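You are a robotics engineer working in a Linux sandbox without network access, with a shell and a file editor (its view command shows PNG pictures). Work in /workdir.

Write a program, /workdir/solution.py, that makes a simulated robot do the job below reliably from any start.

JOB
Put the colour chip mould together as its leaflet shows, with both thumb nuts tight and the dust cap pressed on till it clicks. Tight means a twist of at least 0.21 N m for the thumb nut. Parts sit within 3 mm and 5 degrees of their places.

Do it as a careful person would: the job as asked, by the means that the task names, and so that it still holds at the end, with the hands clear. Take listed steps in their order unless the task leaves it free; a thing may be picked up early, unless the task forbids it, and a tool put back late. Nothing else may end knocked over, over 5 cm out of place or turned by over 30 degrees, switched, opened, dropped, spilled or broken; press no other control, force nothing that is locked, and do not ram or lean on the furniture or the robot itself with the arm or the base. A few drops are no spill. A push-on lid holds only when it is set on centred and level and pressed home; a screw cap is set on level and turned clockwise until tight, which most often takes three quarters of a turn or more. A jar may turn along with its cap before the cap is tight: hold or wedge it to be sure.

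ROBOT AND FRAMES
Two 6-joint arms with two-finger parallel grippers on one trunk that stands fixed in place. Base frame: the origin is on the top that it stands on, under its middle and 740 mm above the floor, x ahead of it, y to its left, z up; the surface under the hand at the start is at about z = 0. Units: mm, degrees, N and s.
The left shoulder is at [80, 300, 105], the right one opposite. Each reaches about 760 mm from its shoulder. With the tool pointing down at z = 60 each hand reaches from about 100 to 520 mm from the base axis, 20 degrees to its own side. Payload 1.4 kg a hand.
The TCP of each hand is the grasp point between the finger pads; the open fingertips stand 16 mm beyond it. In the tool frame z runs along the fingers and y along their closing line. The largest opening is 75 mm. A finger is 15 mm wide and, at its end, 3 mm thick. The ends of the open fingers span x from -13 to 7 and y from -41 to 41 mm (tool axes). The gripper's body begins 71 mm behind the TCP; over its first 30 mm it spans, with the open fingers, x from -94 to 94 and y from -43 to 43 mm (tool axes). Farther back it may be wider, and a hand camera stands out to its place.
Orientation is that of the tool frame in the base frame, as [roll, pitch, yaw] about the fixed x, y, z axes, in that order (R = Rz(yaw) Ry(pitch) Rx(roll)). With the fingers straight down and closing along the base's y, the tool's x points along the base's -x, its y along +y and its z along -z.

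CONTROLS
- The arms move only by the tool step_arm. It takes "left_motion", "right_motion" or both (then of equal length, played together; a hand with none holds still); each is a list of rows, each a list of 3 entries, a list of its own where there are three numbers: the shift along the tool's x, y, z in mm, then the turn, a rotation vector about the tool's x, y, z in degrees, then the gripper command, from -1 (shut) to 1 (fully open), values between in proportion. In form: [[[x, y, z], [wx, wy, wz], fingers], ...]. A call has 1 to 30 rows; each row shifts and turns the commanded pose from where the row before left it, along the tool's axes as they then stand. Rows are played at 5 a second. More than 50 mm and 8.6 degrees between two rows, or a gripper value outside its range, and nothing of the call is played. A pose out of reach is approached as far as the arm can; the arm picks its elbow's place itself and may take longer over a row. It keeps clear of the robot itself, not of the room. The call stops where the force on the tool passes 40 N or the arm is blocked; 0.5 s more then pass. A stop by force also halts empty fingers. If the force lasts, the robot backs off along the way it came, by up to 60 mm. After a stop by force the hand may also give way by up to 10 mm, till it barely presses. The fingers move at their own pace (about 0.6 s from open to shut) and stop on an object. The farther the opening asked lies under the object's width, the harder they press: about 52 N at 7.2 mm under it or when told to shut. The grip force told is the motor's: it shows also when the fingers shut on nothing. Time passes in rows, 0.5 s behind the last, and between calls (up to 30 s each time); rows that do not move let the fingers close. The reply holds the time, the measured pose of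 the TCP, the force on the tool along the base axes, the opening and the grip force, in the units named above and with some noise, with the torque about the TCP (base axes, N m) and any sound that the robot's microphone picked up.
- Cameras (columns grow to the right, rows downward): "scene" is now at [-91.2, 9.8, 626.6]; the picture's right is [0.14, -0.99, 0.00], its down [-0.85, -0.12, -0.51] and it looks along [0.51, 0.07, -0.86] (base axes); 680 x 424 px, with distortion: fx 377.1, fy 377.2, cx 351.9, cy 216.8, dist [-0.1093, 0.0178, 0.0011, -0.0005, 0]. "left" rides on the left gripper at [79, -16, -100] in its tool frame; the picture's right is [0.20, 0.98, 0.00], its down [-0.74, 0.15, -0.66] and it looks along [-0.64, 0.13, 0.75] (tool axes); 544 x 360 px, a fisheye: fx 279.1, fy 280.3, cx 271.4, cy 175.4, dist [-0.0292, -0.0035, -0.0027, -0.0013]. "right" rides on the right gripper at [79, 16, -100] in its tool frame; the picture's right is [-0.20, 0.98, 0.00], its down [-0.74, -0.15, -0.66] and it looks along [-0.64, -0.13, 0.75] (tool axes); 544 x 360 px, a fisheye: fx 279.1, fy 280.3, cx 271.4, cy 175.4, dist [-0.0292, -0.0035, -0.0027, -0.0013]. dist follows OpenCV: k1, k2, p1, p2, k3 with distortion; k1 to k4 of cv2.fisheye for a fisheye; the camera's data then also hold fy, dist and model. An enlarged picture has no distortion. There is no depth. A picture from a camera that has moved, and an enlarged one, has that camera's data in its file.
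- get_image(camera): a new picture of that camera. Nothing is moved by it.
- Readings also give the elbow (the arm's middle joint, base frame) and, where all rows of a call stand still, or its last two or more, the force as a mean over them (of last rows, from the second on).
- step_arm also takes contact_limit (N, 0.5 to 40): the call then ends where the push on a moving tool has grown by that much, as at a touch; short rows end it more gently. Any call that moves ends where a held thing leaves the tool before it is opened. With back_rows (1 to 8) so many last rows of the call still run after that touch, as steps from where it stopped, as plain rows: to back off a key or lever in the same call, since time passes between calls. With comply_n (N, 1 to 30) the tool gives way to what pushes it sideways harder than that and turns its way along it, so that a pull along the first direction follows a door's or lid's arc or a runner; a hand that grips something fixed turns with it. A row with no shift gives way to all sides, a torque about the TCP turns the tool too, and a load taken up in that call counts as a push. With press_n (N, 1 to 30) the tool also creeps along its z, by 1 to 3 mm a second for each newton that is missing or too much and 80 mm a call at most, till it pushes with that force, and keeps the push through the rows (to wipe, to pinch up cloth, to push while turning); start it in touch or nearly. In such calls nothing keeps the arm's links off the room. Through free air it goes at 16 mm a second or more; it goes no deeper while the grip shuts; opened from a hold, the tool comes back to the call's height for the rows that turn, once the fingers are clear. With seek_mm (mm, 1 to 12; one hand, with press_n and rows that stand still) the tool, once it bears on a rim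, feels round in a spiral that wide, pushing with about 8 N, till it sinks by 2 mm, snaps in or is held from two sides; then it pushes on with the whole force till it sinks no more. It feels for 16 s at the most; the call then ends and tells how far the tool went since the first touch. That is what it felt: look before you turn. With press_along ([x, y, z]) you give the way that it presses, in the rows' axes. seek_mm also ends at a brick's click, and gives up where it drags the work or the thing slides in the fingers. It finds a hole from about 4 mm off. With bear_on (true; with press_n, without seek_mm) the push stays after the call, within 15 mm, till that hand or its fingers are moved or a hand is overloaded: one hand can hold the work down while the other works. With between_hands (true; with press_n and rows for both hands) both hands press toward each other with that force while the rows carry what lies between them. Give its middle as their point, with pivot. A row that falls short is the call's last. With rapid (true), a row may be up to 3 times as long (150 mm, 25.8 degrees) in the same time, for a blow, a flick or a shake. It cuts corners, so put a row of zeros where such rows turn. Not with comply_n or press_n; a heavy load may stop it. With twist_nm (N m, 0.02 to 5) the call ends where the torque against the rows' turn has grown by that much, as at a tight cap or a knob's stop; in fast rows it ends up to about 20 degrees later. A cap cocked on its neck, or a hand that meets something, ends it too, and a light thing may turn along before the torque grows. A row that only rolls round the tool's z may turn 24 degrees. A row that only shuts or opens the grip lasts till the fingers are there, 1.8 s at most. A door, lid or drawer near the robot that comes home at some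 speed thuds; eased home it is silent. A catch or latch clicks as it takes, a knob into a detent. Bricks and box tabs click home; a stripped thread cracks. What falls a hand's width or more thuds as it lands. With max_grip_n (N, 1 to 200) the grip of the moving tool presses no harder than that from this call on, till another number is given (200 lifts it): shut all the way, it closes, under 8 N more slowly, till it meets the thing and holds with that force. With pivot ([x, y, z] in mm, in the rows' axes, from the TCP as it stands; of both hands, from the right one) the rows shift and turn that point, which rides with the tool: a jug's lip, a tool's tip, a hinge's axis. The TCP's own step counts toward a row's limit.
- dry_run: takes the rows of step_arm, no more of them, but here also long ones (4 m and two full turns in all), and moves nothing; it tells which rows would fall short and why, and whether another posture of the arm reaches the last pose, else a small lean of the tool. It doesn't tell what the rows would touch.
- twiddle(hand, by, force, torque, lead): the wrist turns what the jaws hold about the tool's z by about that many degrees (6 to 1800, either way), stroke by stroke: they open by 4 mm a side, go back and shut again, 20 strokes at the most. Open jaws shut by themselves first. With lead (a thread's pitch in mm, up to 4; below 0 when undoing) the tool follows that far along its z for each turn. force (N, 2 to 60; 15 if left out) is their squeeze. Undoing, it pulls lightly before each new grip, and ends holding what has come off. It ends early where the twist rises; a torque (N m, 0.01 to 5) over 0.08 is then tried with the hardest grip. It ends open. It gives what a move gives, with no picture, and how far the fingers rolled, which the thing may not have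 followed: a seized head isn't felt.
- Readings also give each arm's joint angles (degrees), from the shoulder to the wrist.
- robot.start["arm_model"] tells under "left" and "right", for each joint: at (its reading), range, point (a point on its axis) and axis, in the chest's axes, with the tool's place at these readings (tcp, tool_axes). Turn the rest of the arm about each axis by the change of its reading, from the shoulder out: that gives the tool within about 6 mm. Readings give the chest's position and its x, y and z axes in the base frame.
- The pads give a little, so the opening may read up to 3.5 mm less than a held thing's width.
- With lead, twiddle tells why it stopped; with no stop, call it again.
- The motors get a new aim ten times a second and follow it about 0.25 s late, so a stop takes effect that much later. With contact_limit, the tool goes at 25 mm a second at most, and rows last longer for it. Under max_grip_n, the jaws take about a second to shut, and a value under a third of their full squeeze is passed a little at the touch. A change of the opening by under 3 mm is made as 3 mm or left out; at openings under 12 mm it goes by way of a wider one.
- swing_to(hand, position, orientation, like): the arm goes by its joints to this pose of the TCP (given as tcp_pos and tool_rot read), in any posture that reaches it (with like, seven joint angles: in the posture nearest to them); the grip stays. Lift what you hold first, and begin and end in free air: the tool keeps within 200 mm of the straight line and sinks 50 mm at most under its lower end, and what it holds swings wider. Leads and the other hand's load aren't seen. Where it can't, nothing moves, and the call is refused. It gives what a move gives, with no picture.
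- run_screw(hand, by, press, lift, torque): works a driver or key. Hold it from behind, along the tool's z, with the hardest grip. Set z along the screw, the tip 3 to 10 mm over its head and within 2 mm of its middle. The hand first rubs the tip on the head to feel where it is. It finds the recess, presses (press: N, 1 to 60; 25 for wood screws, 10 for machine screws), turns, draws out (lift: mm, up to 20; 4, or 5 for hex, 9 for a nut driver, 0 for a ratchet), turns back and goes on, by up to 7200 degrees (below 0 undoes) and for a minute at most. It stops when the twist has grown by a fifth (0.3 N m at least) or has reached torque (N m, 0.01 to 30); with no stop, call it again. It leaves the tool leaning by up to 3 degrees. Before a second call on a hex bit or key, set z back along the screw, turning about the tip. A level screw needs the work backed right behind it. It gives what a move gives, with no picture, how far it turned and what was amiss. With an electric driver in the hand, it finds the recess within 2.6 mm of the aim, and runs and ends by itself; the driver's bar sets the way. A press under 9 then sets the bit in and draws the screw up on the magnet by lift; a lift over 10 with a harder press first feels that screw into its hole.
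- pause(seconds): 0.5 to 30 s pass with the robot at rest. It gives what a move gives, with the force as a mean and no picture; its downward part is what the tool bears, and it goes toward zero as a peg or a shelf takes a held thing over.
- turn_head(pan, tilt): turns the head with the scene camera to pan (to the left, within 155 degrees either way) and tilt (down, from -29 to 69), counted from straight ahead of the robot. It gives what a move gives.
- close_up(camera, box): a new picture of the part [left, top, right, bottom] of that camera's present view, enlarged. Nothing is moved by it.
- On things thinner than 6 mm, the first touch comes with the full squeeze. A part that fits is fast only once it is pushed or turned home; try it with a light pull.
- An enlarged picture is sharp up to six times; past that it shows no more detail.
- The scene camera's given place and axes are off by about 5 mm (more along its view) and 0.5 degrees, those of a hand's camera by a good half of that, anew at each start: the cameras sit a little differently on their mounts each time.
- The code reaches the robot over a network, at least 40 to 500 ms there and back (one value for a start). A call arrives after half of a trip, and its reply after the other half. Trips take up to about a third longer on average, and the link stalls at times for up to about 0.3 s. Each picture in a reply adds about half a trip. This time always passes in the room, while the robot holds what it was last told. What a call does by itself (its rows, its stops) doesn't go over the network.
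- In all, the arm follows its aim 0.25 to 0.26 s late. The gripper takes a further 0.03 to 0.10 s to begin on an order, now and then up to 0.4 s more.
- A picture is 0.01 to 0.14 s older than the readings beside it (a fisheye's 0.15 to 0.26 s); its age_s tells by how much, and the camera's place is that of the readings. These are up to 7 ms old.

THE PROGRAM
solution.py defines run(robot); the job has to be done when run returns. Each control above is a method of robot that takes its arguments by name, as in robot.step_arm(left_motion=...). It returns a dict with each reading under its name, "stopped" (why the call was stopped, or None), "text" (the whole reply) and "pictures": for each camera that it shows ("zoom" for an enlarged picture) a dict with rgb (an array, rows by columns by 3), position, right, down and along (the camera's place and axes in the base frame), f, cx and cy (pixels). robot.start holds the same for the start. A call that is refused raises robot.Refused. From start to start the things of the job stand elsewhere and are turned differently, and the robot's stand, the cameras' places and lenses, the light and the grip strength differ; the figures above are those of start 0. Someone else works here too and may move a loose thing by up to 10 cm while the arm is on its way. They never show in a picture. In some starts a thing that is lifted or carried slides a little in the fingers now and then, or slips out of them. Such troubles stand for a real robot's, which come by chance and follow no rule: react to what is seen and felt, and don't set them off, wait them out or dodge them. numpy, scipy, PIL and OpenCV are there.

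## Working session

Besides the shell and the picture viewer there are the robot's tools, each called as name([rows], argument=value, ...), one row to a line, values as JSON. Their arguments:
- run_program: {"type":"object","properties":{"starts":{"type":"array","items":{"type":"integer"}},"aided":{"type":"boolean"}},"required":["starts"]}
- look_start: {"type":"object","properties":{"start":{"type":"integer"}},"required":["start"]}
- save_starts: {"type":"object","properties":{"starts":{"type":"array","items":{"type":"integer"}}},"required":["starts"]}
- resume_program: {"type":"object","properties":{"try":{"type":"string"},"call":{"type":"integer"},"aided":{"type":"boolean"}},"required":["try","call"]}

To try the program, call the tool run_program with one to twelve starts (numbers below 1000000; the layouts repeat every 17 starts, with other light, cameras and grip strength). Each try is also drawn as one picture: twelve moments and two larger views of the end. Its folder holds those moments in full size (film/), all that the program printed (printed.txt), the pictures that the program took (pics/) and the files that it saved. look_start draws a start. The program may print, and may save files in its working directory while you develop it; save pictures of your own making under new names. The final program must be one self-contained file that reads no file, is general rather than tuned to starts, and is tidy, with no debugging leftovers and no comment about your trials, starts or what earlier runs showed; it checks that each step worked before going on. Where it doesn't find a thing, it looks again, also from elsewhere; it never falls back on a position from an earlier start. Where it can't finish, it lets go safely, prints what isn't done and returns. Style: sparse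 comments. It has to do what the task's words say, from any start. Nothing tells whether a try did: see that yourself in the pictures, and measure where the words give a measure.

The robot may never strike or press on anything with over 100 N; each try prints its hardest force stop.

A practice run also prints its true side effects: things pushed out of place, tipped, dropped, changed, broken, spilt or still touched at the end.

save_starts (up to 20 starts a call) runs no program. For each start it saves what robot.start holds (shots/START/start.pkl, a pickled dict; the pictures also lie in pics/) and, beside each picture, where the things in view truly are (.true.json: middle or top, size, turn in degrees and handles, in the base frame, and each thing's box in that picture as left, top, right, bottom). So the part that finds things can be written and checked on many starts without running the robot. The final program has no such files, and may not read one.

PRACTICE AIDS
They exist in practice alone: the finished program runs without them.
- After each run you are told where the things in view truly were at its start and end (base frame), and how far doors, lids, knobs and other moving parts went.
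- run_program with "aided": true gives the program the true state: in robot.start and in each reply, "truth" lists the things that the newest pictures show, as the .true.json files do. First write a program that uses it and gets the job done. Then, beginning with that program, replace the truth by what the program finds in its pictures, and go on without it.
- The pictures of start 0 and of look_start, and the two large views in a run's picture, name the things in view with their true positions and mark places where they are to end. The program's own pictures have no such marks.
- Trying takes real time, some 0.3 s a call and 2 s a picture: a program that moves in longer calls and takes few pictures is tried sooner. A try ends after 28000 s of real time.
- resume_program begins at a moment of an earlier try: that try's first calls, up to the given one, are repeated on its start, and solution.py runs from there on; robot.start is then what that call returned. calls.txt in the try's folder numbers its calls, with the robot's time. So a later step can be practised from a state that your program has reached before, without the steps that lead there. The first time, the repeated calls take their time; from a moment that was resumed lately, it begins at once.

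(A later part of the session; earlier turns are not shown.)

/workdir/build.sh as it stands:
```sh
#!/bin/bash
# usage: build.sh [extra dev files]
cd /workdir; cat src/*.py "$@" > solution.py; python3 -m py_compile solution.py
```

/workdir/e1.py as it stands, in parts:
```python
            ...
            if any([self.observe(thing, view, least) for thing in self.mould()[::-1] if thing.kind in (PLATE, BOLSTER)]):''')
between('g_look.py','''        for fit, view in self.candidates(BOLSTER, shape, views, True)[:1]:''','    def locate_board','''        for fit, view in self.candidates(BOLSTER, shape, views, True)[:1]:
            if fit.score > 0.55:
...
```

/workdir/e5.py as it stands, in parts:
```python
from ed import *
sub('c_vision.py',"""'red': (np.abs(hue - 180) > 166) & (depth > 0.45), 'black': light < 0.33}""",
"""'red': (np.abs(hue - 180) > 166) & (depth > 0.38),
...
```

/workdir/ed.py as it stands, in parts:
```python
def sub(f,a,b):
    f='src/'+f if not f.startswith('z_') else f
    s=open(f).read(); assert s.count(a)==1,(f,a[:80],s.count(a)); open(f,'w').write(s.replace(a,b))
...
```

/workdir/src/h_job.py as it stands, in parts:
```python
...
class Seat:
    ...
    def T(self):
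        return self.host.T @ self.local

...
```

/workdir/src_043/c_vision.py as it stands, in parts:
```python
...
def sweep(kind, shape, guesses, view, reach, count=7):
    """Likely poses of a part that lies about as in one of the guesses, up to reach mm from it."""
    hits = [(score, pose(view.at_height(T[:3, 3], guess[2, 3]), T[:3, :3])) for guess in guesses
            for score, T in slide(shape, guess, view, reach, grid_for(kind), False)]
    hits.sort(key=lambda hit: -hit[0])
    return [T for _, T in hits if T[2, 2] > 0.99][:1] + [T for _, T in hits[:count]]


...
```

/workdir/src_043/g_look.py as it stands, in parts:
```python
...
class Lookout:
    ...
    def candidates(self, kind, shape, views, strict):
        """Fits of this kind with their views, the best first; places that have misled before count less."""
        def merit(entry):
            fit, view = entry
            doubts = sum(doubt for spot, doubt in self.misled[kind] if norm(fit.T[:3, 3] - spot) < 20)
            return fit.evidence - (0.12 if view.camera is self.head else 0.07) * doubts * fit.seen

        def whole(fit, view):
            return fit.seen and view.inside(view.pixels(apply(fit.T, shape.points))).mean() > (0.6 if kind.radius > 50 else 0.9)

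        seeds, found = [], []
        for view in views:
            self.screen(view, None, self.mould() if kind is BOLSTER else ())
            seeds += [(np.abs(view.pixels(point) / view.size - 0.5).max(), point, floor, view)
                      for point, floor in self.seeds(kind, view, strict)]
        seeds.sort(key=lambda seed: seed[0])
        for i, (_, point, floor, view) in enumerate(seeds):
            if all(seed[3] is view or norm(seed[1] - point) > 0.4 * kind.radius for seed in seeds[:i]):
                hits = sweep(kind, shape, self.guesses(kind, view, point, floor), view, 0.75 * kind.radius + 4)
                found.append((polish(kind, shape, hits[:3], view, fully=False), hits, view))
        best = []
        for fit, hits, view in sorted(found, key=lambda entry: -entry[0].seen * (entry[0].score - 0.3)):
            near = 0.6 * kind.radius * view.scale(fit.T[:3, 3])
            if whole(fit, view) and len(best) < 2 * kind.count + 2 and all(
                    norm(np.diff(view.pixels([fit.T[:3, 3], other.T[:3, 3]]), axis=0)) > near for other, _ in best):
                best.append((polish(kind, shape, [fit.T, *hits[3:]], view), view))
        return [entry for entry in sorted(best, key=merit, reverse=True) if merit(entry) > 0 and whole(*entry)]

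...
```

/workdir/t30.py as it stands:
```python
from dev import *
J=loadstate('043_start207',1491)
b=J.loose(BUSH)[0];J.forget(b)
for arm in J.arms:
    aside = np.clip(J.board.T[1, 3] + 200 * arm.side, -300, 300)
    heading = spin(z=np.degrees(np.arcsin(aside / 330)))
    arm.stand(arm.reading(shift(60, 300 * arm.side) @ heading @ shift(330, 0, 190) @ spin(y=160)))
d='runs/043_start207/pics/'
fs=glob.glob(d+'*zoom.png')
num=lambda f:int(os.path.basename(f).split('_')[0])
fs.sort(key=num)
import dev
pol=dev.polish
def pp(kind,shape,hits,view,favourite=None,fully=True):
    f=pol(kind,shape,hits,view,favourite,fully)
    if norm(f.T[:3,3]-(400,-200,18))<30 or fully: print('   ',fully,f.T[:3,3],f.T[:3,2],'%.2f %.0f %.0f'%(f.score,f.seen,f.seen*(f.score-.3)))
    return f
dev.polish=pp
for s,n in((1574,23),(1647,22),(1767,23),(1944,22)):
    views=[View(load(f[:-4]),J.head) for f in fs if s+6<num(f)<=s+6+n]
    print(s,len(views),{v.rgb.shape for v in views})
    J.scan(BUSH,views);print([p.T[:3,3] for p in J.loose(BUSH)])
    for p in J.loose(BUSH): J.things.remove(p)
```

```bash
cd /workdir; python3 - <<'E'
from ed import *
sub('c_vision.py','''    """Likely poses of a part that lies about as in one of the guesses, up to reach mm from it."""''','''    """Likely poses of a part that lies about as in one of the guesses, up to reach mm from it; six lead."""''')
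sub('c_vision.py','''    hits.sort(key=lambda hit: -hit[0])
    return [T for _, T in hits if T[2, 2] > 0.99][:1] + [T for _, T in hits[:count]]
''','''    poses = [T for _, T in sorted(hits, key=lambda hit: -hit[0])]
    level = [i for i in range(2, len(poses)) if np.abs(poses[i][2, :3]).max() > 0.99][:3]
    others = [T for i, T in enumerate(poses[:count]) if i > 1 and i not in level]
    return [T for T in poses if T[2, 2] > 0.99][:1] + poses[:2] + [poses[i] for i in level] + others
''')
sub('g_look.py','hits[:3], view, fully=False','hits[:6], view, fully=False')
sub('g_look.py','*hits[3:]]','*hits[6:]]')
E
python3 t30.py
```

```text
1574 23 {(423, 680, 3)}
    False [ 399.12 -199.62   15.57] [-0.39 -0.92 -0.01] 0.81 138 71
    False [ 388.01 -199.26   18.41] [-0.02 -1.    0.03] 0.35 165 9
    False [ 380.49 -204.34   25.32] [-0.07  0.07  1.  ] 0.51 17 4
    True [ 400.62 -200.29   13.72] [-0.39 -0.92 -0.01] 0.82 135 69
    True [445.98 159.7   37.2 ] [-0.73  0.   -0.68] 0.51 171 37
    True [ 451.13 -172.5    10.21] [ 0.74 -0.    0.68] 0.62 129 41
    True [404.84 392.46  13.88] [ 0.96  0.29 -0.  ] 0.62 87 28
[array([ 395.73, -198.71,   19.96])]
1647 22 {(423, 680, 3)}
    False [ 398.5  -199.46   16.35] [-0.39 -0.92 -0.02] 0.83 138 73
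    False [ 399.45 -199.89   15.4 ] [-0.4  -0.92  0.  ] 0.85 137 75
    True [ 400.76 -200.45   13.8 ] [-0.4  -0.92  0.  ] 0.85 134 74
    True [446.83 165.8   36.49] [-0.73  0.01 -0.68] 0.54 171 41
    True [ 450.11 -174.39   11.43] [ 0.74 -0.    0.68] 0.66 132 47
    True [341.17 353.22  13.15] [-0.21 -0.78 -0.59] 0.49 158 29
[array([ 395.99, -198.73,   19.97])]
1767 23 {(423, 680, 3)}
    False [ 399.13 -199.95   15.53] [-0.4  -0.92  0.  ] 0.85 137 76
    False [ 399.13 -200.01   15.06] [-0.39 -0.92  0.02] 0.83 137 73
    True [ 400.36 -200.48   14.02] [-0.4  -0.92  0.  ] 0.86 135 75
    True [404.7  392.88  13.79] [0.96 0.23 0.12] 0.66 88 32
    True [-6.88 36.6  -4.92] [0.   1.   0.05] 0.48 175 31
    True [443.86 132.87  39.63] [-0.73  0.   -0.68] 0.51 171 36
[array([ 395.77, -198.84,   19.97])]
1944 22 {(423, 680, 3)}
    False [ 399.31 -199.78   15.12] [-0.4  -0.92  0.01] 0.82 137 71
    False [ 399.24 -199.75   15.23] [-0.4  -0.92  0.01] 0.82 137 72
    True [ 400.58 -200.34   13.52] [-0.4  -0.92  0.02] 0.83 134 71
    True [442.82 105.42  41.06] [-0.73  0.   -0.68] 0.57 170 46
    True [  23.33 -310.39   15.59] [-0.99 -0.02 -0.15] 0.49 175 33
    True [403.77 392.23  15.09] [0.96 0.22 0.16] 0.60 90 26
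[array([ 395.87, -198.56,   19.97])]
```

```bash
cd /workdir; while pgrep -f tsurvey.py >/dev/null; do sleep 5; done; tail -n 3 v/base1.txt v/base2.txt | cut -c1-200; R=$(cd runs; ls -d 040_* 041_* 043_*); (nohup python3 tsurvey.py $(echo "$R" | head -12) > v/new1.txt 2>&1 &) ; (nohup python3 tsurvey.py $(echo "$R" | tail -12) > v/new2.txt 2>&1 &)
```

```text
==> v/base1.txt <==
041_start187 L0 24 views 53s MISS guide pin [474. -15.  29.] MISS core pin [493.  49.   9.]
041_start189 L2 19 views 121s
041_start192 L5 28 views 112s

==> v/base2.txt <==
043_start214 L10 21 views 77s
043_start216 L12 22 views 103s MISS guide pin [430. 292.  29.]
043_start220 L16 25 views 108s MISS core pin [481. -86.   5.]
```

```bash
cd /workdir; cat src/f_plan.py; f=runs/043_start220/log.txt; n=$(grep -n "slid too far" $f | head -1 | cut -d: -f1); head -n $((n+3)) $f | tail -n 28 | cut -c1-170
```

```text
# ---------------------------------------------------------------- planning

class Move:
    """One pick and place: the tool stands at part.T @ take, then at goal @ leave."""

    def __init__(self, arm, take, width, opening, goal, leave, seat, cost):
        self.arm, self.take, self.width, self.opening = arm, take, width, opening
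        self.goal, self.leave, self.seat, self.cost = goal, leave, seat, cost


class Planner:
    """Finds the cheapest chain of grips that brings a part to a seat, by way of free spots if need be."""
    HOVER = 45.0
    REGRIP = 14.0

    def __init__(self, arms, room):
        self.arms, self.room = arms, room
        self.spurned = []   # arms and tool poses that have led to trouble
        self.refusals = 0

    def clearance(self, shape, T, limit, apart=(), table=True):
        limit = min(limit, apply(T, shape.points)[:, 2].min()) if table else limit
        for thing in self.room():
            if thing not in apart:
                limit = gap(shape, T, thing.shape, thing.T, limit)
        return limit

    def own_cost(self, arm, tool):
        """What the hand's nearness to its upper arm and to the stand costs at this pose and above it."""
        hand, free = hand_shape(50, arm.side), 40
        for T in (tool, drawn_back(tool, self.HOVER)):
            shoulder, elbow = arm.chain.frames(arm.joints(T))[1][1:3]
            for shape, place in ((UPPER_ARM, pose(shoulder, swing(UP, elbow - shoulder))), (STAND.shape, np.eye(4))):
                free = gap(hand, T, shape, arm.footing(arm.belief.x) @ place, free)
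        return (40 - free) ** 2 / 150 if free > -42 else np.inf

    def allowed(self, arm, tool, *more):
        """Whether the robot would take the hand to this pose and on to more; near itself it is asked."""
        cost = max(self.own_cost(arm, T) for T in (tool, *more))
        legs = self.legs(arm, drawn_back(tool, self.HOVER), 12, 25)
        around = [pose(p) @ tool for p in ring(0, 0, -2, 4, 4)]
        return cost == 0 or np.isfinite(cost) and arm.can(legs, *around, *more)

    @staticmethod
    def alike(tools, T, within):
        """Which of the poses lie within so many mm and degrees of T."""
        cosine = ((tools[..., :3, :3] * T[:3, :3]).sum((-2, -1)) - 1) / 2
        return (cosine > np.cos(np.radians(within))) & (norm(tools[..., :3, 3] - T[:3, 3], axis=-1) < within)

    def rough_costs(self, arm, tools, floor):
        """What reach, lean and nearness to the floor cost at these tool poses."""
        q = arm.joints(tools)
        slack = np.minimum(arm.chain.slack(q), arm.chain.slack(arm.joints(raised(tools, self.HOVER))) + 2)
        over = tools[:, 2, 3] - floor + np.min([(tools[:, 2, :3] @ solid.points.T).min(1)
                                                for solid in hand_shape(10, arm.side).solids], 0)
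        wrist = (tools[:, :3, 3] + tools[:, :3, :3] @ arm.chain.wrist)[:, :2]
        foot = arm.chain.point[0, :2]
        along = np.clip(((wrist - foot) @ -foot) / ((wrist - foot) ** 2).sum(1), 0, 1)
        clear = ((norm(foot + along[:, None] * (wrist - foot), axis=1) > 85) & (norm(wrist - foot, axis=1) > 110)
                 & (norm(wrist - foot * (1, -1), axis=1) > 170) & (slack > 3) & (over > 0.6))
        lean = np.degrees(np.arccos(np.clip(-tools[:, 2, 2], -1, 1)))
        cost = (lean / 25) ** 2 + 25 / np.maximum(slack, 3) + 2.5 / np.maximum(over, 0.6)
        for T in (T for other, T in self.spurned if other is arm):
            cost += 8 * self.alike(tools, T, 22)
        return np.where(clear, cost + 6 * np.abs(tools[:, 2, 1]) + 0.004 * np.abs(q[:, 5]), np.inf)

    def room_cost(self, arm, tool, width, part):
        """What the things around cost at this tool pose, and the opening that fits between them."""
        best = np.inf, 0
        steady = [thing for thing in self.room() if thing.parent or thing.kind not in PARTS]
        for spare, extra in ((12, 0), (7, 1.5), (4.5, 4)):
            opening = min(75, round(width + spare))
            hand = hand_shape(opening, arm.side)
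            if extra < best[0] and self.clearance(hand, tool, 1, [part]) > 0.4:
                near = 6 - self.clearance(hand, raised(tool, 5), 6, [part])
                crowded = 8 - self.clearance(hand, tool, 8, [part, *steady], False)
                best = min(best, (extra + near ** 2 / 3 + crowded ** 2 / 2, opening))
        return best[0] + self.own_cost(arm, tool), best[1]

    def plan(self, part, seats, rests):
        """The first move toward a seat, if there is a way; seats and rests are poses."""
        kind = part.kind
        states = np.array([part.T, *seats, *rests])
        is_seat = (np.arange(len(states)) > 0) & (np.arange(len(states)) <= len(seats))
        poses, count = states[:, None] @ kind.alike, len(kind.grips)
        cost = self.cost_table(kind, poses, is_seat)
        table, openings, cleared, self.refusals = cost.min(1), {}, set(), 0
        for _ in range(4000):
            route, total = self.cheapest(table, is_seat)
            if not route or self.refusals > 80:
                break
            steps = [(s, cost[s, :, w].argmin(), w) for s, w in route]
            fresh = [step for step in steps if step not in openings]
            for s, a, w in fresh or [step for step in steps if step not in cleared][:1]:
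                arm, tool = self.arms[w // count], poses[s, a] @ kind.grips[w % count]
                if fresh:
                    extra, openings[s, a, w] = self.room_cost(arm, tool, kind.widths[w % count], part)
                    cost[s, a, w] += extra
                elif self.allowed(arm, tool):
                    cleared.add((s, a, w))
                else:
                    self.refusals += 1
                    cost[s, :, w - w % count:][:, :count] += 5 * self.alike(poses[s, :, None] @ kind.grips, tool, 10)
                    cost[s, a, w] = np.inf
                table[s] = cost[s].min(0)
            if cleared.issuperset(steps):
                (_, a, w), (s, b, _) = steps[:2]
                grip = kind.grips[w % count]
                return Move(self.arms[w // count], kind.alike[a] @ grip, kind.widths[w % count],
                            [openings[step] for step in steps[:2]], states[s], kind.alike[b] @ grip,
                            s - 1 if is_seat[s] else None, total)

    def cost_table(self, kind, poses, is_seat):
        """Rough costs by state, by turn that leaves the part alike, and by arm and grip."""
        up = np.where(is_seat[:, None, None], kind.alike[:, 2, :3], poses[..., 2, :3])
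        down, level = -up @ kind.grips[:, :3, 2].T, np.abs(up @ kind.grips[:, :3, 1].T)
        least = np.cos(np.radians(np.where(is_seat, 16, 62)))[:, None, None]
        s, a, g = np.nonzero((down > least) & (level < (0.14 if kind.turned else 0.6)))
        tools = poses[s, a] @ kind.grips[g]
        floors = np.array([kind.bottom(T) - 7 * (kind is PLATE) for T in poses[:, 0]])
        tipped = np.abs(up[:, 0]).max(1) < 0.99
        cost = np.full((*poses.shape[:2], 2 * len(kind.grips)), np.inf, np.float32)
        for i, arm in enumerate(self.arms):
            change = np.minimum(0.02 * np.abs(arm.joints(tools) - arm.q).max(1), 2) * (s == 0)
            cost[s, a, i * len(kind.grips) + g] = (self.rough_costs(arm, tools, floors[s]) + kind.flaws[g] / 2 + change
                                                   + 25 * (1 - down[s, a, g]) * is_seat[s] + 3 * tipped[s])
        return cost

    def cheapest(self, table, is_seat):
        """The cheapest route from state 0 as (state, way of gripping) pairs, and its cost."""
        to_go, rounds = np.where(is_seat, 0, np.inf), []
        for _ in range(5):
            ends = table + to_go[:, None]
            ends[0] = np.inf
            end = ends.argmin(0)
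            costs = table + ends.min(0) + self.REGRIP
            way = costs.argmin(1)
            to_go = np.where(is_seat, 0, costs.min(1))
            rounds.append((way, end))
        route, state = [], 0
        while np.isfinite(to_go[0]) and not is_seat[state]:
            way, end = rounds.pop()
            route += [(state, way[state]), (end[way[state]], way[state])]
            state = route[-1][0]
        return route, to_go[0]

    def path(self, arm, goal, least_lift=0):
        """The lowest way to the goal that keeps clear of the room and of the robot, else the nearest to that."""
        load = arm.load

        def room(T):
            free = self.clearance(arm.shape, T, 18, [load])
            if load:
                free = self.clearance(load.shape, T @ load.local, free, [load])
                free = gap(load.shape, T @ load.local, STAND.shape, np.eye(4), free)
            return free

        need, tight = min(room(arm.T), room(goal)) - 1, []
        for lift, unfold in ((0, 0), (4, 0), (8, 0), (12, 0), (17, 0), (8, 12), (23, 0), (12, 25), (30, 0), (20, 35)):
            if lift >= least_lift:
                legs = self.legs(arm, goal, lift, unfold)
                lack = max(0, need - min(room(T) for T in sum(legs, [])))
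                if not lack and arm.can(legs):
                    return legs
                tight.append((lack, legs))
        tight.sort(key=lambda way: way[0])
        return next((legs for lack, legs in tight if 0 < lack < 10 and arm.can(legs)), tight[0][1])

    def legs(self, arm, goal, lift, unfold):
        """Legs of tool poses to the goal, with the shoulder tipped back and the elbow opened on the way."""
        start, end = arm.joints(arm.T), arm.joints(goal)
        stops = [q - (0, lift, np.clip(q[2] - 100, 0, unfold), 0, 0, 0) for q in (start, end)] if lift else []
        return [self.leg(arm, a, b) for a, b in zip([start, *stops], [*stops, end])]

    @staticmethod
    def leg(arm, a, b):
        far = norm(np.diff([arm.tool(q)[:3, 3] for q in np.linspace(a, b, 5)], axis=0), axis=1).sum()
        n = int(max(far / 18, np.abs(b - a).max() / 4.5)) + 2
        return [arm.tool(a + (b - a) * (1 - np.cos(np.pi * i / n)) / 2) for i in range(1, n + 1)]
  416   o30 fingers score 0.88 seen 244 sur 1 d [ 0.  -0.   0.1] [-0.   0.1 -0. ] at [ 203.8 -101.1  149.1] 
  416   o31 bolster score 0.92 seen 954 sur 8 d [ 2.6 -0.6 -0.1] [-0.2 -0.6 -0.2] at [249.7 -72.1  29.9] TRUE [242 -67  42] t0 y-91.0
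  416 CAL right [-0.3  0.2 -0.   0.6  0.7 -0.8  0.1  0.   0.   0.1 -0.2 -0.   0.   0.  -0.   0.6  0.4  0.6  3.8 -0.2  0.6  0.3 -0.3 -0.  -0.5 -3.7 -0.7 -0.4  0.7 -0. ]
  416 STATE setting in the runner block 85
  416 plan runner block right cost 22.0 from [226.  114.9  38.6] z [ 2.1  1.4 -9.7] to [247.  -77.4  48.6] z [ 0.1  2.6 -9.7] seat 0 [54, 54]
  421   grip right 67.0 -> 66.9 0.1
  422   o32 runner block score 0.84 seen 219 sur 0 d [ 0.8  1.7 -0.7] [ 0.2 -0.2  0.4] at [231.5 119.7  20.3] TRUE [224 122  21] t0 y32.0
  422   o33 polish runner block 0.85 [231.5 119.7  20.3] axis [ 0.1 -0.  10. ] TRUE [224 122  21] t0 y32.0
  422   o34 runner block score 0.85 seen 219 sur 0 d [ 0.6  0.3 -0.8] [ 0.1  0.3 -0.2] at [231.6 119.7  20.2] TRUE [224 122  21] t0 y32.0
  424   o35 polish core pin 0.71 [227.8 109.2  15.6] axis [-6.4  7.3  2.3] TRUE [476 -80   5] t90 y90.0
  424 plan runner block right cost 21.2 from [226.6 116.6  38.6] z [ 2.2  1.4 -9.7] to [246.8 -77.5  48.6] z [ 0.1  2.6 -9.7] seat 0 [54, 54]
  426   grip right 54 -> 54.0 0.1
  427   go [226.6 116.5  73.6] miss [-0.1 -2.   0.2] [-0.2  0.2 -0.2] lag [0. 0. 0.]
  428   go [226.6 116.5  56.3] miss [ 0.2 -0.1  3. ] [ 0.3 -0.1 -0.3] lag [0. 0. 0.]
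  429   o36 runner block score 0.80 seen 243 sur 1 d [-0.3 -0.2  0.4] [-0.1  0.2 -0.1] at [231.1 119.4  21.4] TRUE [224 122  21] t0 y32.0
  430   go [226.4 116.5  42.6] miss [0.3 0.3 1.8] [ 0.1 -0.1 -0.1] lag [-0.5  0.5 -2.1]
  433   go [226.4 116.5  38.6] miss [ 0.2 -0.1 -1.8] [ 0.1 -0.1 -0.1] lag [-0.9 -0.6 -4.8]
  435   grip right 0 -> 41.7 50.9
  439   go [227.9 115.9  81.3] miss [ 0.4 -0.6 -0.1] [-0.7  0.3  0.1] lag [-0.3  1.3  4.5]
  440   o37 runner block score 0.83 seen 205 sur 4 d [2.  0.7 0.1] [-0.8 -0.3 -0.6] at [233.7 118.2  65.7] TRUE [224 121  66] t1 y33.0
  440   held [-1.9 -0.3 15.6] axis [-15.3   0.8 -55.2]
  451   o38 runner block score 0.80 seen 228 sur 6 d [ 0.4  0.8 -0.8] [2.  0.3 0. ] at [244.7 -73.  100.2] TRUE [240 -70 102] t1 y90.0
  451   held [-1.8 -0.4 15.6] axis [-13.4   0.6 -55.7]
  451   o39 bolster score 0.81 seen 556 sur 2 d [-1.7 -0.8 -0.7] [-0.2  0.2 -0.2] at [245.5 -72.4  29.3] TRUE [242 -67  42] t0 y-91.0
  451 TROUBLE the runner block has slid too far in the fingers call 107 in ['install', 'insert']
  453   grip right 0 -> 41.7 51.1
  467   go [227.7 116.2  56.3] miss [-0.5 -0.6  1. ] [-0.6  0.3  0. ] lag [-0.   2.2  2.2]
  479   grip right 51.7 -> 51.8 0.1
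```

```bash
cd /workdir; f=runs/043_start214/log.txt; awk '{t=$1; if (t-p>25 && NR>25) print p, t, substr(prev,1,150) "\n    -> " substr($0,1,150); p=t; prev=$0}' $f | head -30; grep -n "^ *[0-9]* plan" $f | cut -c1-160 | head -60
```

```text
544 619   544 STATE setting in the cavity insert 166
    ->   619   o54 polish cavity insert 0.87 [147.  336.7  18.7] axis [-2.  -0.1  9.8] TRUE [151 335  18] t12 y133.0
691 725   691   o60 cavity insert score 0.83 seen 311 sur 1 d [-0.3 -0.5 -0.5] [-0.1 -0.1 -0.2] at [146.5 336.1  17.5] TRUE [151 335  18] t12 y133.0
    ->   725   go [155.9 348.2  35.1] miss [ 0.1  0.5 -0.7] [ 0.2  0.2 -0.3] lag [ 1.3 -0.9  0.4]
725 790   725   go [155.9 348.2  35.1] miss [ 0.1  0.5 -0.7] [ 0.2  0.2 -0.3] lag [ 1.3 -0.9  0.4]
    ->   790   go [154.1 346.   32.2] miss [-0.2 -0.1 -0.2] [ 0.8 -0.2 -0.2] lag [-1.5 -4.3 -0.4]
808 846   808   grip left 0 -> 35.9 51.3
    ->   846   go [171.9 368.   64.9] miss [ 1.  -0.2 -5.8] [ 1.7 -1.9 -0.2] lag [-4.7 -5.   8.9]
849 900   849   held [ 0.3  0.1 18.6] axis [ 45.    0.2 -35.4]
    ->   900   o62 cavity insert score 0.81 seen 282 sur 1 d [ 0.1  0.  -0.3] [0.4 0.3 0.1] at [291.7 258.9  56. ] TRUE [294 257  54] t17 y1.0
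2221 2301  2221   grip right 0 -> 26.5 50.7
    ->  2301 TIGHT right 100 turned 2261 [0.14, 0.13, 0.16, 0.22, 0.3, 0.36, 0.39, 0.36, 0.34, 0.29, 0.16, 0.29, 0.4, 0.44]
2328 2357  2328   grip left 0 -> 26.5 50.6
    ->  2357 TIGHT left 100 turned 2151 [0.02, 0.0, 0.01, -0.02, -0.02, -0.01, -0.07, 0.2, 0.28, 0.33, 0.38, 0.39, 0.41, 0.43]
55:  392 plan runner block left cost 20.7 from [278.3 260.3  39.5] z [ -0.   -0.1 -10. ] to [242.8  31.4  49.5] z [ -0.   0. -10.] seat 0 [54, 54]
60:  409 plan runner block left cost 19.9 from [276.9 260.1  39.4] z [ -0.1   0.  -10. ] to [242.3  31.4  49.6] z [  0.   0. -10.] seat 0 [54, 54]
92:  471 plan cavity insert left cost 20.8 from [327.1 289.6  39.2] z [ 1.3  0.3 -9.9] to [242.2  61.9  49.3] z [ 0.  -1.3 -9.9] seat 0 [54, 54]
97:  479 plan cavity insert left cost 19.7 from [328.1 292.1  39.5] z [  0.1   0.  -10. ] to [242.4  59.5  49.6] z [  0.   0. -10.] seat 0 [54, 54]
132:  625 plan cavity insert left cost 92.1 from [153.2 345.   33.6] z [-3.6 -4.8 -8. ] to [295.8 263.8  42.5] z [ 2.5  4.3 -8.7] seat None [48, 48]
133:  634 plan cavity insert left cost 92.1 from [153.2 345.   33.6] z [-3.6 -4.8 -8. ] to [295.8 263.8  42.5] z [ 2.5  4.3 -8.7] seat None [48, 48]
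139:  651 plan cavity insert left cost 89.9 from [154.1 346.2  32.2] z [-4.3 -5.4 -7.3] to [297.6 260.2  41.3] z [ 0.   6.1 -7.9] seat None [48, 48]
154:  918 plan cavity insert left cost 25.8 from [295.1 275.8  46.6] z [-0.1 -2.9 -9.6] to [242.4   2.6  49.5] z [ -0.   0. -10.] seat 0 [54, 54]
159:  927 plan cavity insert left cost 20.1 from [293.9 263.9  39.4] z [  0.  -0. -10.] to [242.3   2.5  49.5] z [ -0.   0. -10.] seat 0 [54, 54]
196:  992 plan core pin left cost 19.4 from [185.4 -60.7  43.3] z [ 0.3 -1.3 -9.9] to [229.7  69.2  64. ] z [ 0.9 -0.9 -9.9] seat 0 [22, 22]
197:  993 plan core pin left cost 18.8 from [166.6 -31.8  41. ] z [ 0.2 -1.3 -9.9] to [229.4  68.   61.5] z [ 1.3 -0.3 -9.9] seat 0 [22, 22]
203: 1000 plan core pin left cost 18.4 from [166.6 -32.7  40.8] z [ 0.4 -1.3 -9.9] to [229.5  68.   61.4] z [ 1.3 -0.3 -9.9] seat 0 [22, 22]
237: 1038 plan core pin left cost 19.4 from [185.  -63.3  41. ] z [  0.  -0. -10.] to [252.7  -6.4  61.3] z [  0.   0. -10.] seat 0 [22, 22]
243: 1045 plan core pin left cost 19.1 from [184.4 -63.1  40.7] z [ 1.4  0.1 -9.9] to [251.6  -5.8  61.2] z [ 1.1 -0.6 -9.9] seat 0 [22, 22]
279: 1091 plan guide pin left cost 66.3 from [475.  269.8  19.2] z [ 3.9  0.3 -9.2] to [328.5 192.6  27.4] z [ 0.  -3.8 -9.2] seat None [24, 24]
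280: 1101 plan guide pin left cost 66.3 from [475.  269.8  19.2] z [ 3.9  0.3 -9.2] to [ 257.3 -143.1   27.4] z [ 3.3 -1.9 -9.2] seat None [24, 24]
281: 1101 plan guide pin left cost 18.6 from [471.9 304.   38.9] z [ 1.3 -0.1 -9.9] to [259.3  90.2  57.9] z [-0.  -1.3 -9.9] seat 0 [24, 24]
287: 1108 plan guide pin left cost 17.8 from [468.4 302.   41.7] z [ 1.3 -0.  -9.9] to [259.3  90.4  58. ] z [-0.  -1.3 -9.9] seat 0 [24, 24]
318: 1147 plan guide pin left cost 64.8 from [478.8 270.2  19.3] z [ 1.4  0.1 -9.9] to [327.1 187.7  27.5] z [ 0.  -1.3 -9.9] seat None [24, 24]
324: 1155 plan guide pin left cost 64.0 from [478.8 270.8  19.8] z [ 1.3  0.1 -9.9] to [328.5 189.1  27.5] z [ 0.  -1.3 -9.9] seat None [24, 24]
339: 1184 plan guide pin left cost 45.6 from [329.8 194.5  25.7] z [ 0.  -6.1 -7.9] to [ 256.5 -142.2   42.3] z [ 6.9 -4.  -6.1] seat None [24, 24]
344: 1193 plan guide pin left cost 43.7 from [329.  197.5  26.4] z [ 0.  -6.1 -7.9] to [ 256.5 -142.2   42.3] z [ 6.9 -4.  -6.1] seat None [24, 24]
359: 1228 plan guide pin right cost 18.8 from [ 266.  -151.7   48.4] z [ 1.1  0.7 -9.9] to [226.4 -30.2  57.7] z [ 0.   1.3 -9.9] seat 0 [24, 24]
364: 1242 plan guide pin right cost 17.7 from [ 259.6 -155.4   47.7] z [ 1.2  0.7 -9.9] to [226.4 -30.2  57.8] z [-0.   1.3 -9.9] seat 0 [24, 24]
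419: 1314 plan top plate right cost 19.6 from [387.4   7.3  28.8] z [-0.   1.4 -9.9] to [242.9  27.8  56.9] z [-0.   1.4 -9.9] seat 0 [64, 64]
425: 1320 plan top plate right cost 18.9 from [386.4   9.4  29.2] z [ 0.   1.4 -9.9] to [243.1  28.   56.9] z [ 0.   1.4 -9.9] seat 0 [64, 64]
465: 1392 plan thumb nut right cost 19.7 from [ 443.4 -162.5   28.8] z [ 1.4  0.1 -9.9] to [241.2 -51.3  86.1] z [ 0.7  1.2 -9.9] seat 1 [39, 39]
466: 1392 plan thumb nut right cost 19.8 from [ 286.5 -239.1   28.8] z [ 1.3 -0.6 -9.9] to [241.2 -51.3  86.1] z [ 0.7  1.2 -9.9] seat 1 [39, 39]
472: 1400 plan thumb nut right cost 18.9 from [ 442.4 -162.5   28.8] z [ 1.3  0.2 -9.9] to [241.3 -51.2  86.1] z [ 0.7  1.2 -9.9] seat 1 [39, 39]
507: 1457 plan thumb nut right cost 21.0 from [ 285.5 -238.3   28.4] z [ 2.5 -1.1 -9.6] to [241.1 107.6  86.1] z [ 1.3  2.3 -9.7] seat 0 [39, 39]
512: 1464 plan thumb nut right cost 20.3 from [ 284.9 -240.9   28.5] z [ 2.4 -0.9 -9.7] to [241.1 107.6  86. ] z [ 1.3  2.3 -9.6] seat 0 [39, 39]
525: 1501 plan thumb nut right cost 21.3 from [ 283.1 -244.3   28.5] z [ 1.   2.3 -9.7] to [241.1 107.6  86. ] z [ 1.3  2.3 -9.6] seat 0 [39, 39]
530: 1512 plan thumb nut right cost 20.5 from [ 281.3 -244.    28.3] z [ 1.   2.5 -9.6] to [241.  107.7  86.1] z [ 1.3  2.3 -9.6] seat 0 [39, 39]
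770: 2395 plan sprue bush right cost 18.6 from [ 433.2 -118.7   40.3] z [ 0.7  1.1 -9.9] to [239.4  28.9  76.4] z [ 0.6  1.2 -9.9] seat 0 [36, 36]
776: 2403 plan sprue bush right cost 17.8 from [ 431.8 -117.1   40. ] z [ 1.   0.8 -9.9] to [239.4  28.9  76.3] z [ 0.6  1.2 -9.9] seat 0 [36, 36]
837: 2565 plan locating ring right cost 20.0 from [ 353.1 -233.6   27.2] z [ 1.3  0.3 -9.9] to [240.8  29.1  77.2] z [ 0.6  1.2 -9.9] seat 0 [56, 56]
842: 2573 plan locating ring right cost 19.2 from [ 353.4 -232.9   27.2] z [ 1.3  0.3 -9.9] to [240.8  29.1  77.2] z [ 0.6  1.2 -9.9] seat 0 [56, 56]
879: 2632 plan dust cap right cost 23.6 from [ 195.  -216.8   29. ] z [-1.3  0.3 -9.9] to [243.   31.6  93. ] z [-1.   1.  -9.9] seat 0 [42, 42]
885: 2642 plan dust cap right cost 22.6 from [ 194.8 -216.    28.9] z [-1.3  0.3 -9.9] to [242.9  31.6  93.1] z [-1.   1.  -9.9] seat 0 [42, 42]
```

```bash
cd /workdir; sleep 570; cat v/new1.txt v/new2.txt | cut -c1-200
```

```text
040_start171 L1 24 views 137s
040_start173 L3 20 views 71s MISS guide pin [454. 168.  29.] tilt core pin 35/54
040_start174 L4 25 views 87s
040_start177 L7 18 views 71s
040_start180 L10 25 views 125s
040_start182 L12 21 views 71s MISS guide pin [433. 287.  29.]
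041_start193 L6 24 views 122s MISS thumb nut [ 187. -418.   17.] MISS thumb nut [ 174. -367.   17.]
041_start195 L8 28 views 115s
041_start196 L9 22 views 76s
041_start198 L11 20 views 55s
043_start200 L13 28 views 120s
```

```bash
cd /workdir; sleep 570
```

```text
(no output)
```

```bash
cd /workdir; for i in $(seq 110); do pgrep -f tsurvey.py >/dev/null || break; sleep 5; done; paste -d'\n' <(cat v/base1.txt v/base2.txt) <(cat v/new1.txt v/new2.txt) | cut -c1-200
```

```text
040_start171 L1 24 views 96s
040_start171 L1 24 views 137s
040_start173 L3 20 views 59s MISS guide pin [454. 168.  29.] tilt core pin 32/54
040_start173 L3 20 views 71s MISS guide pin [454. 168.  29.] tilt core pin 35/54
040_start174 L4 25 views 76s MISS core pin [475. 310.  15.]
040_start174 L4 25 views 87s
040_start177 L7 18 views 65s
040_start177 L7 18 views 71s
040_start180 L10 25 views 101s
040_start180 L10 25 views 125s
040_start182 L12 21 views 54s MISS guide pin [433. 287.  29.]
040_start182 L12 21 views 71s MISS guide pin [433. 287.  29.]
040_start184 L14 25 views 59s MISS core pin [483. 111.   5.]
040_start184 L14 25 views 77s MISS core pin [483. 111.   5.]
040_start186 L16 21 views 60s
040_start186 L16 21 views 83s
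041_start171 L1 28 views 120s
041_start171 L1 28 views 167s
041_start187 L0 24 views 53s MISS guide pin [474. -15.  29.] MISS core pin [493.  49.   9.]
041_start187 L0 24 views 76s
041_start189 L2 19 views 121s
041_start189 L2 19 views 128s MISS thumb nut [ 477. -146.   12.]
041_start192 L5 28 views 112s
041_start192 L5 28 views 150s
041_start193 L6 24 views 88s MISS thumb nut [ 187. -418.   17.] MISS thumb nut [ 174. -367.   17.]
041_start193 L6 24 views 122s MISS thumb nut [ 187. -418.   17.] MISS thumb nut [ 174. -367.   17.]
041_start195 L8 28 views 93s
041_start195 L8 28 views 115s
041_start196 L9 22 views 67s
041_start196 L9 22 views 76s
041_start198 L11 20 views 51s
041_start198 L11 20 views 55s
043_start200 L13 28 views 94s
043_start200 L13 28 views 120s
043_start202 L15 24 views 109s MISS guide pin [480.  81.  21.] MISS top plate [ 398. -107.   23.] MISS thumb nut [455. -73.  17.]
043_start202 L15 24 views 149s MISS guide pin [480.  81.  21.] MISS top plate [ 398. -107.   23.] MISS thumb nut [455. -73.  17.]
043_start205 L1 25 views 84s
043_start205 L1 25 views 120s
043_start207 L3 22 views 70s
043_start207 L3 22 views 87s
043_start211 L7 22 views 51s
043_start211 L7 22 views 68s
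043_start214 L10 21 views 77s
043_start214 L10 21 views 97s
043_start216 L12 22 views 103s MISS guide pin [430. 292.  29.]
043_start216 L12 22 views 103s MISS guide pin [430. 293.  29.]
043_start220 L16 25 views 108s MISS core pin [481. -86.   5.]
043_start220 L16 25 views 141s MISS core pin [481. -86.   5.]
```

```bash
cd /workdir; ./build.sh z_debug.py; rm -rf src_044; cp -r src src_044; df -h /workdir | tail -1; du -sh runs
```

```text
/dev/vda        252G   11G   72G  13% /
8.5G	runs
```

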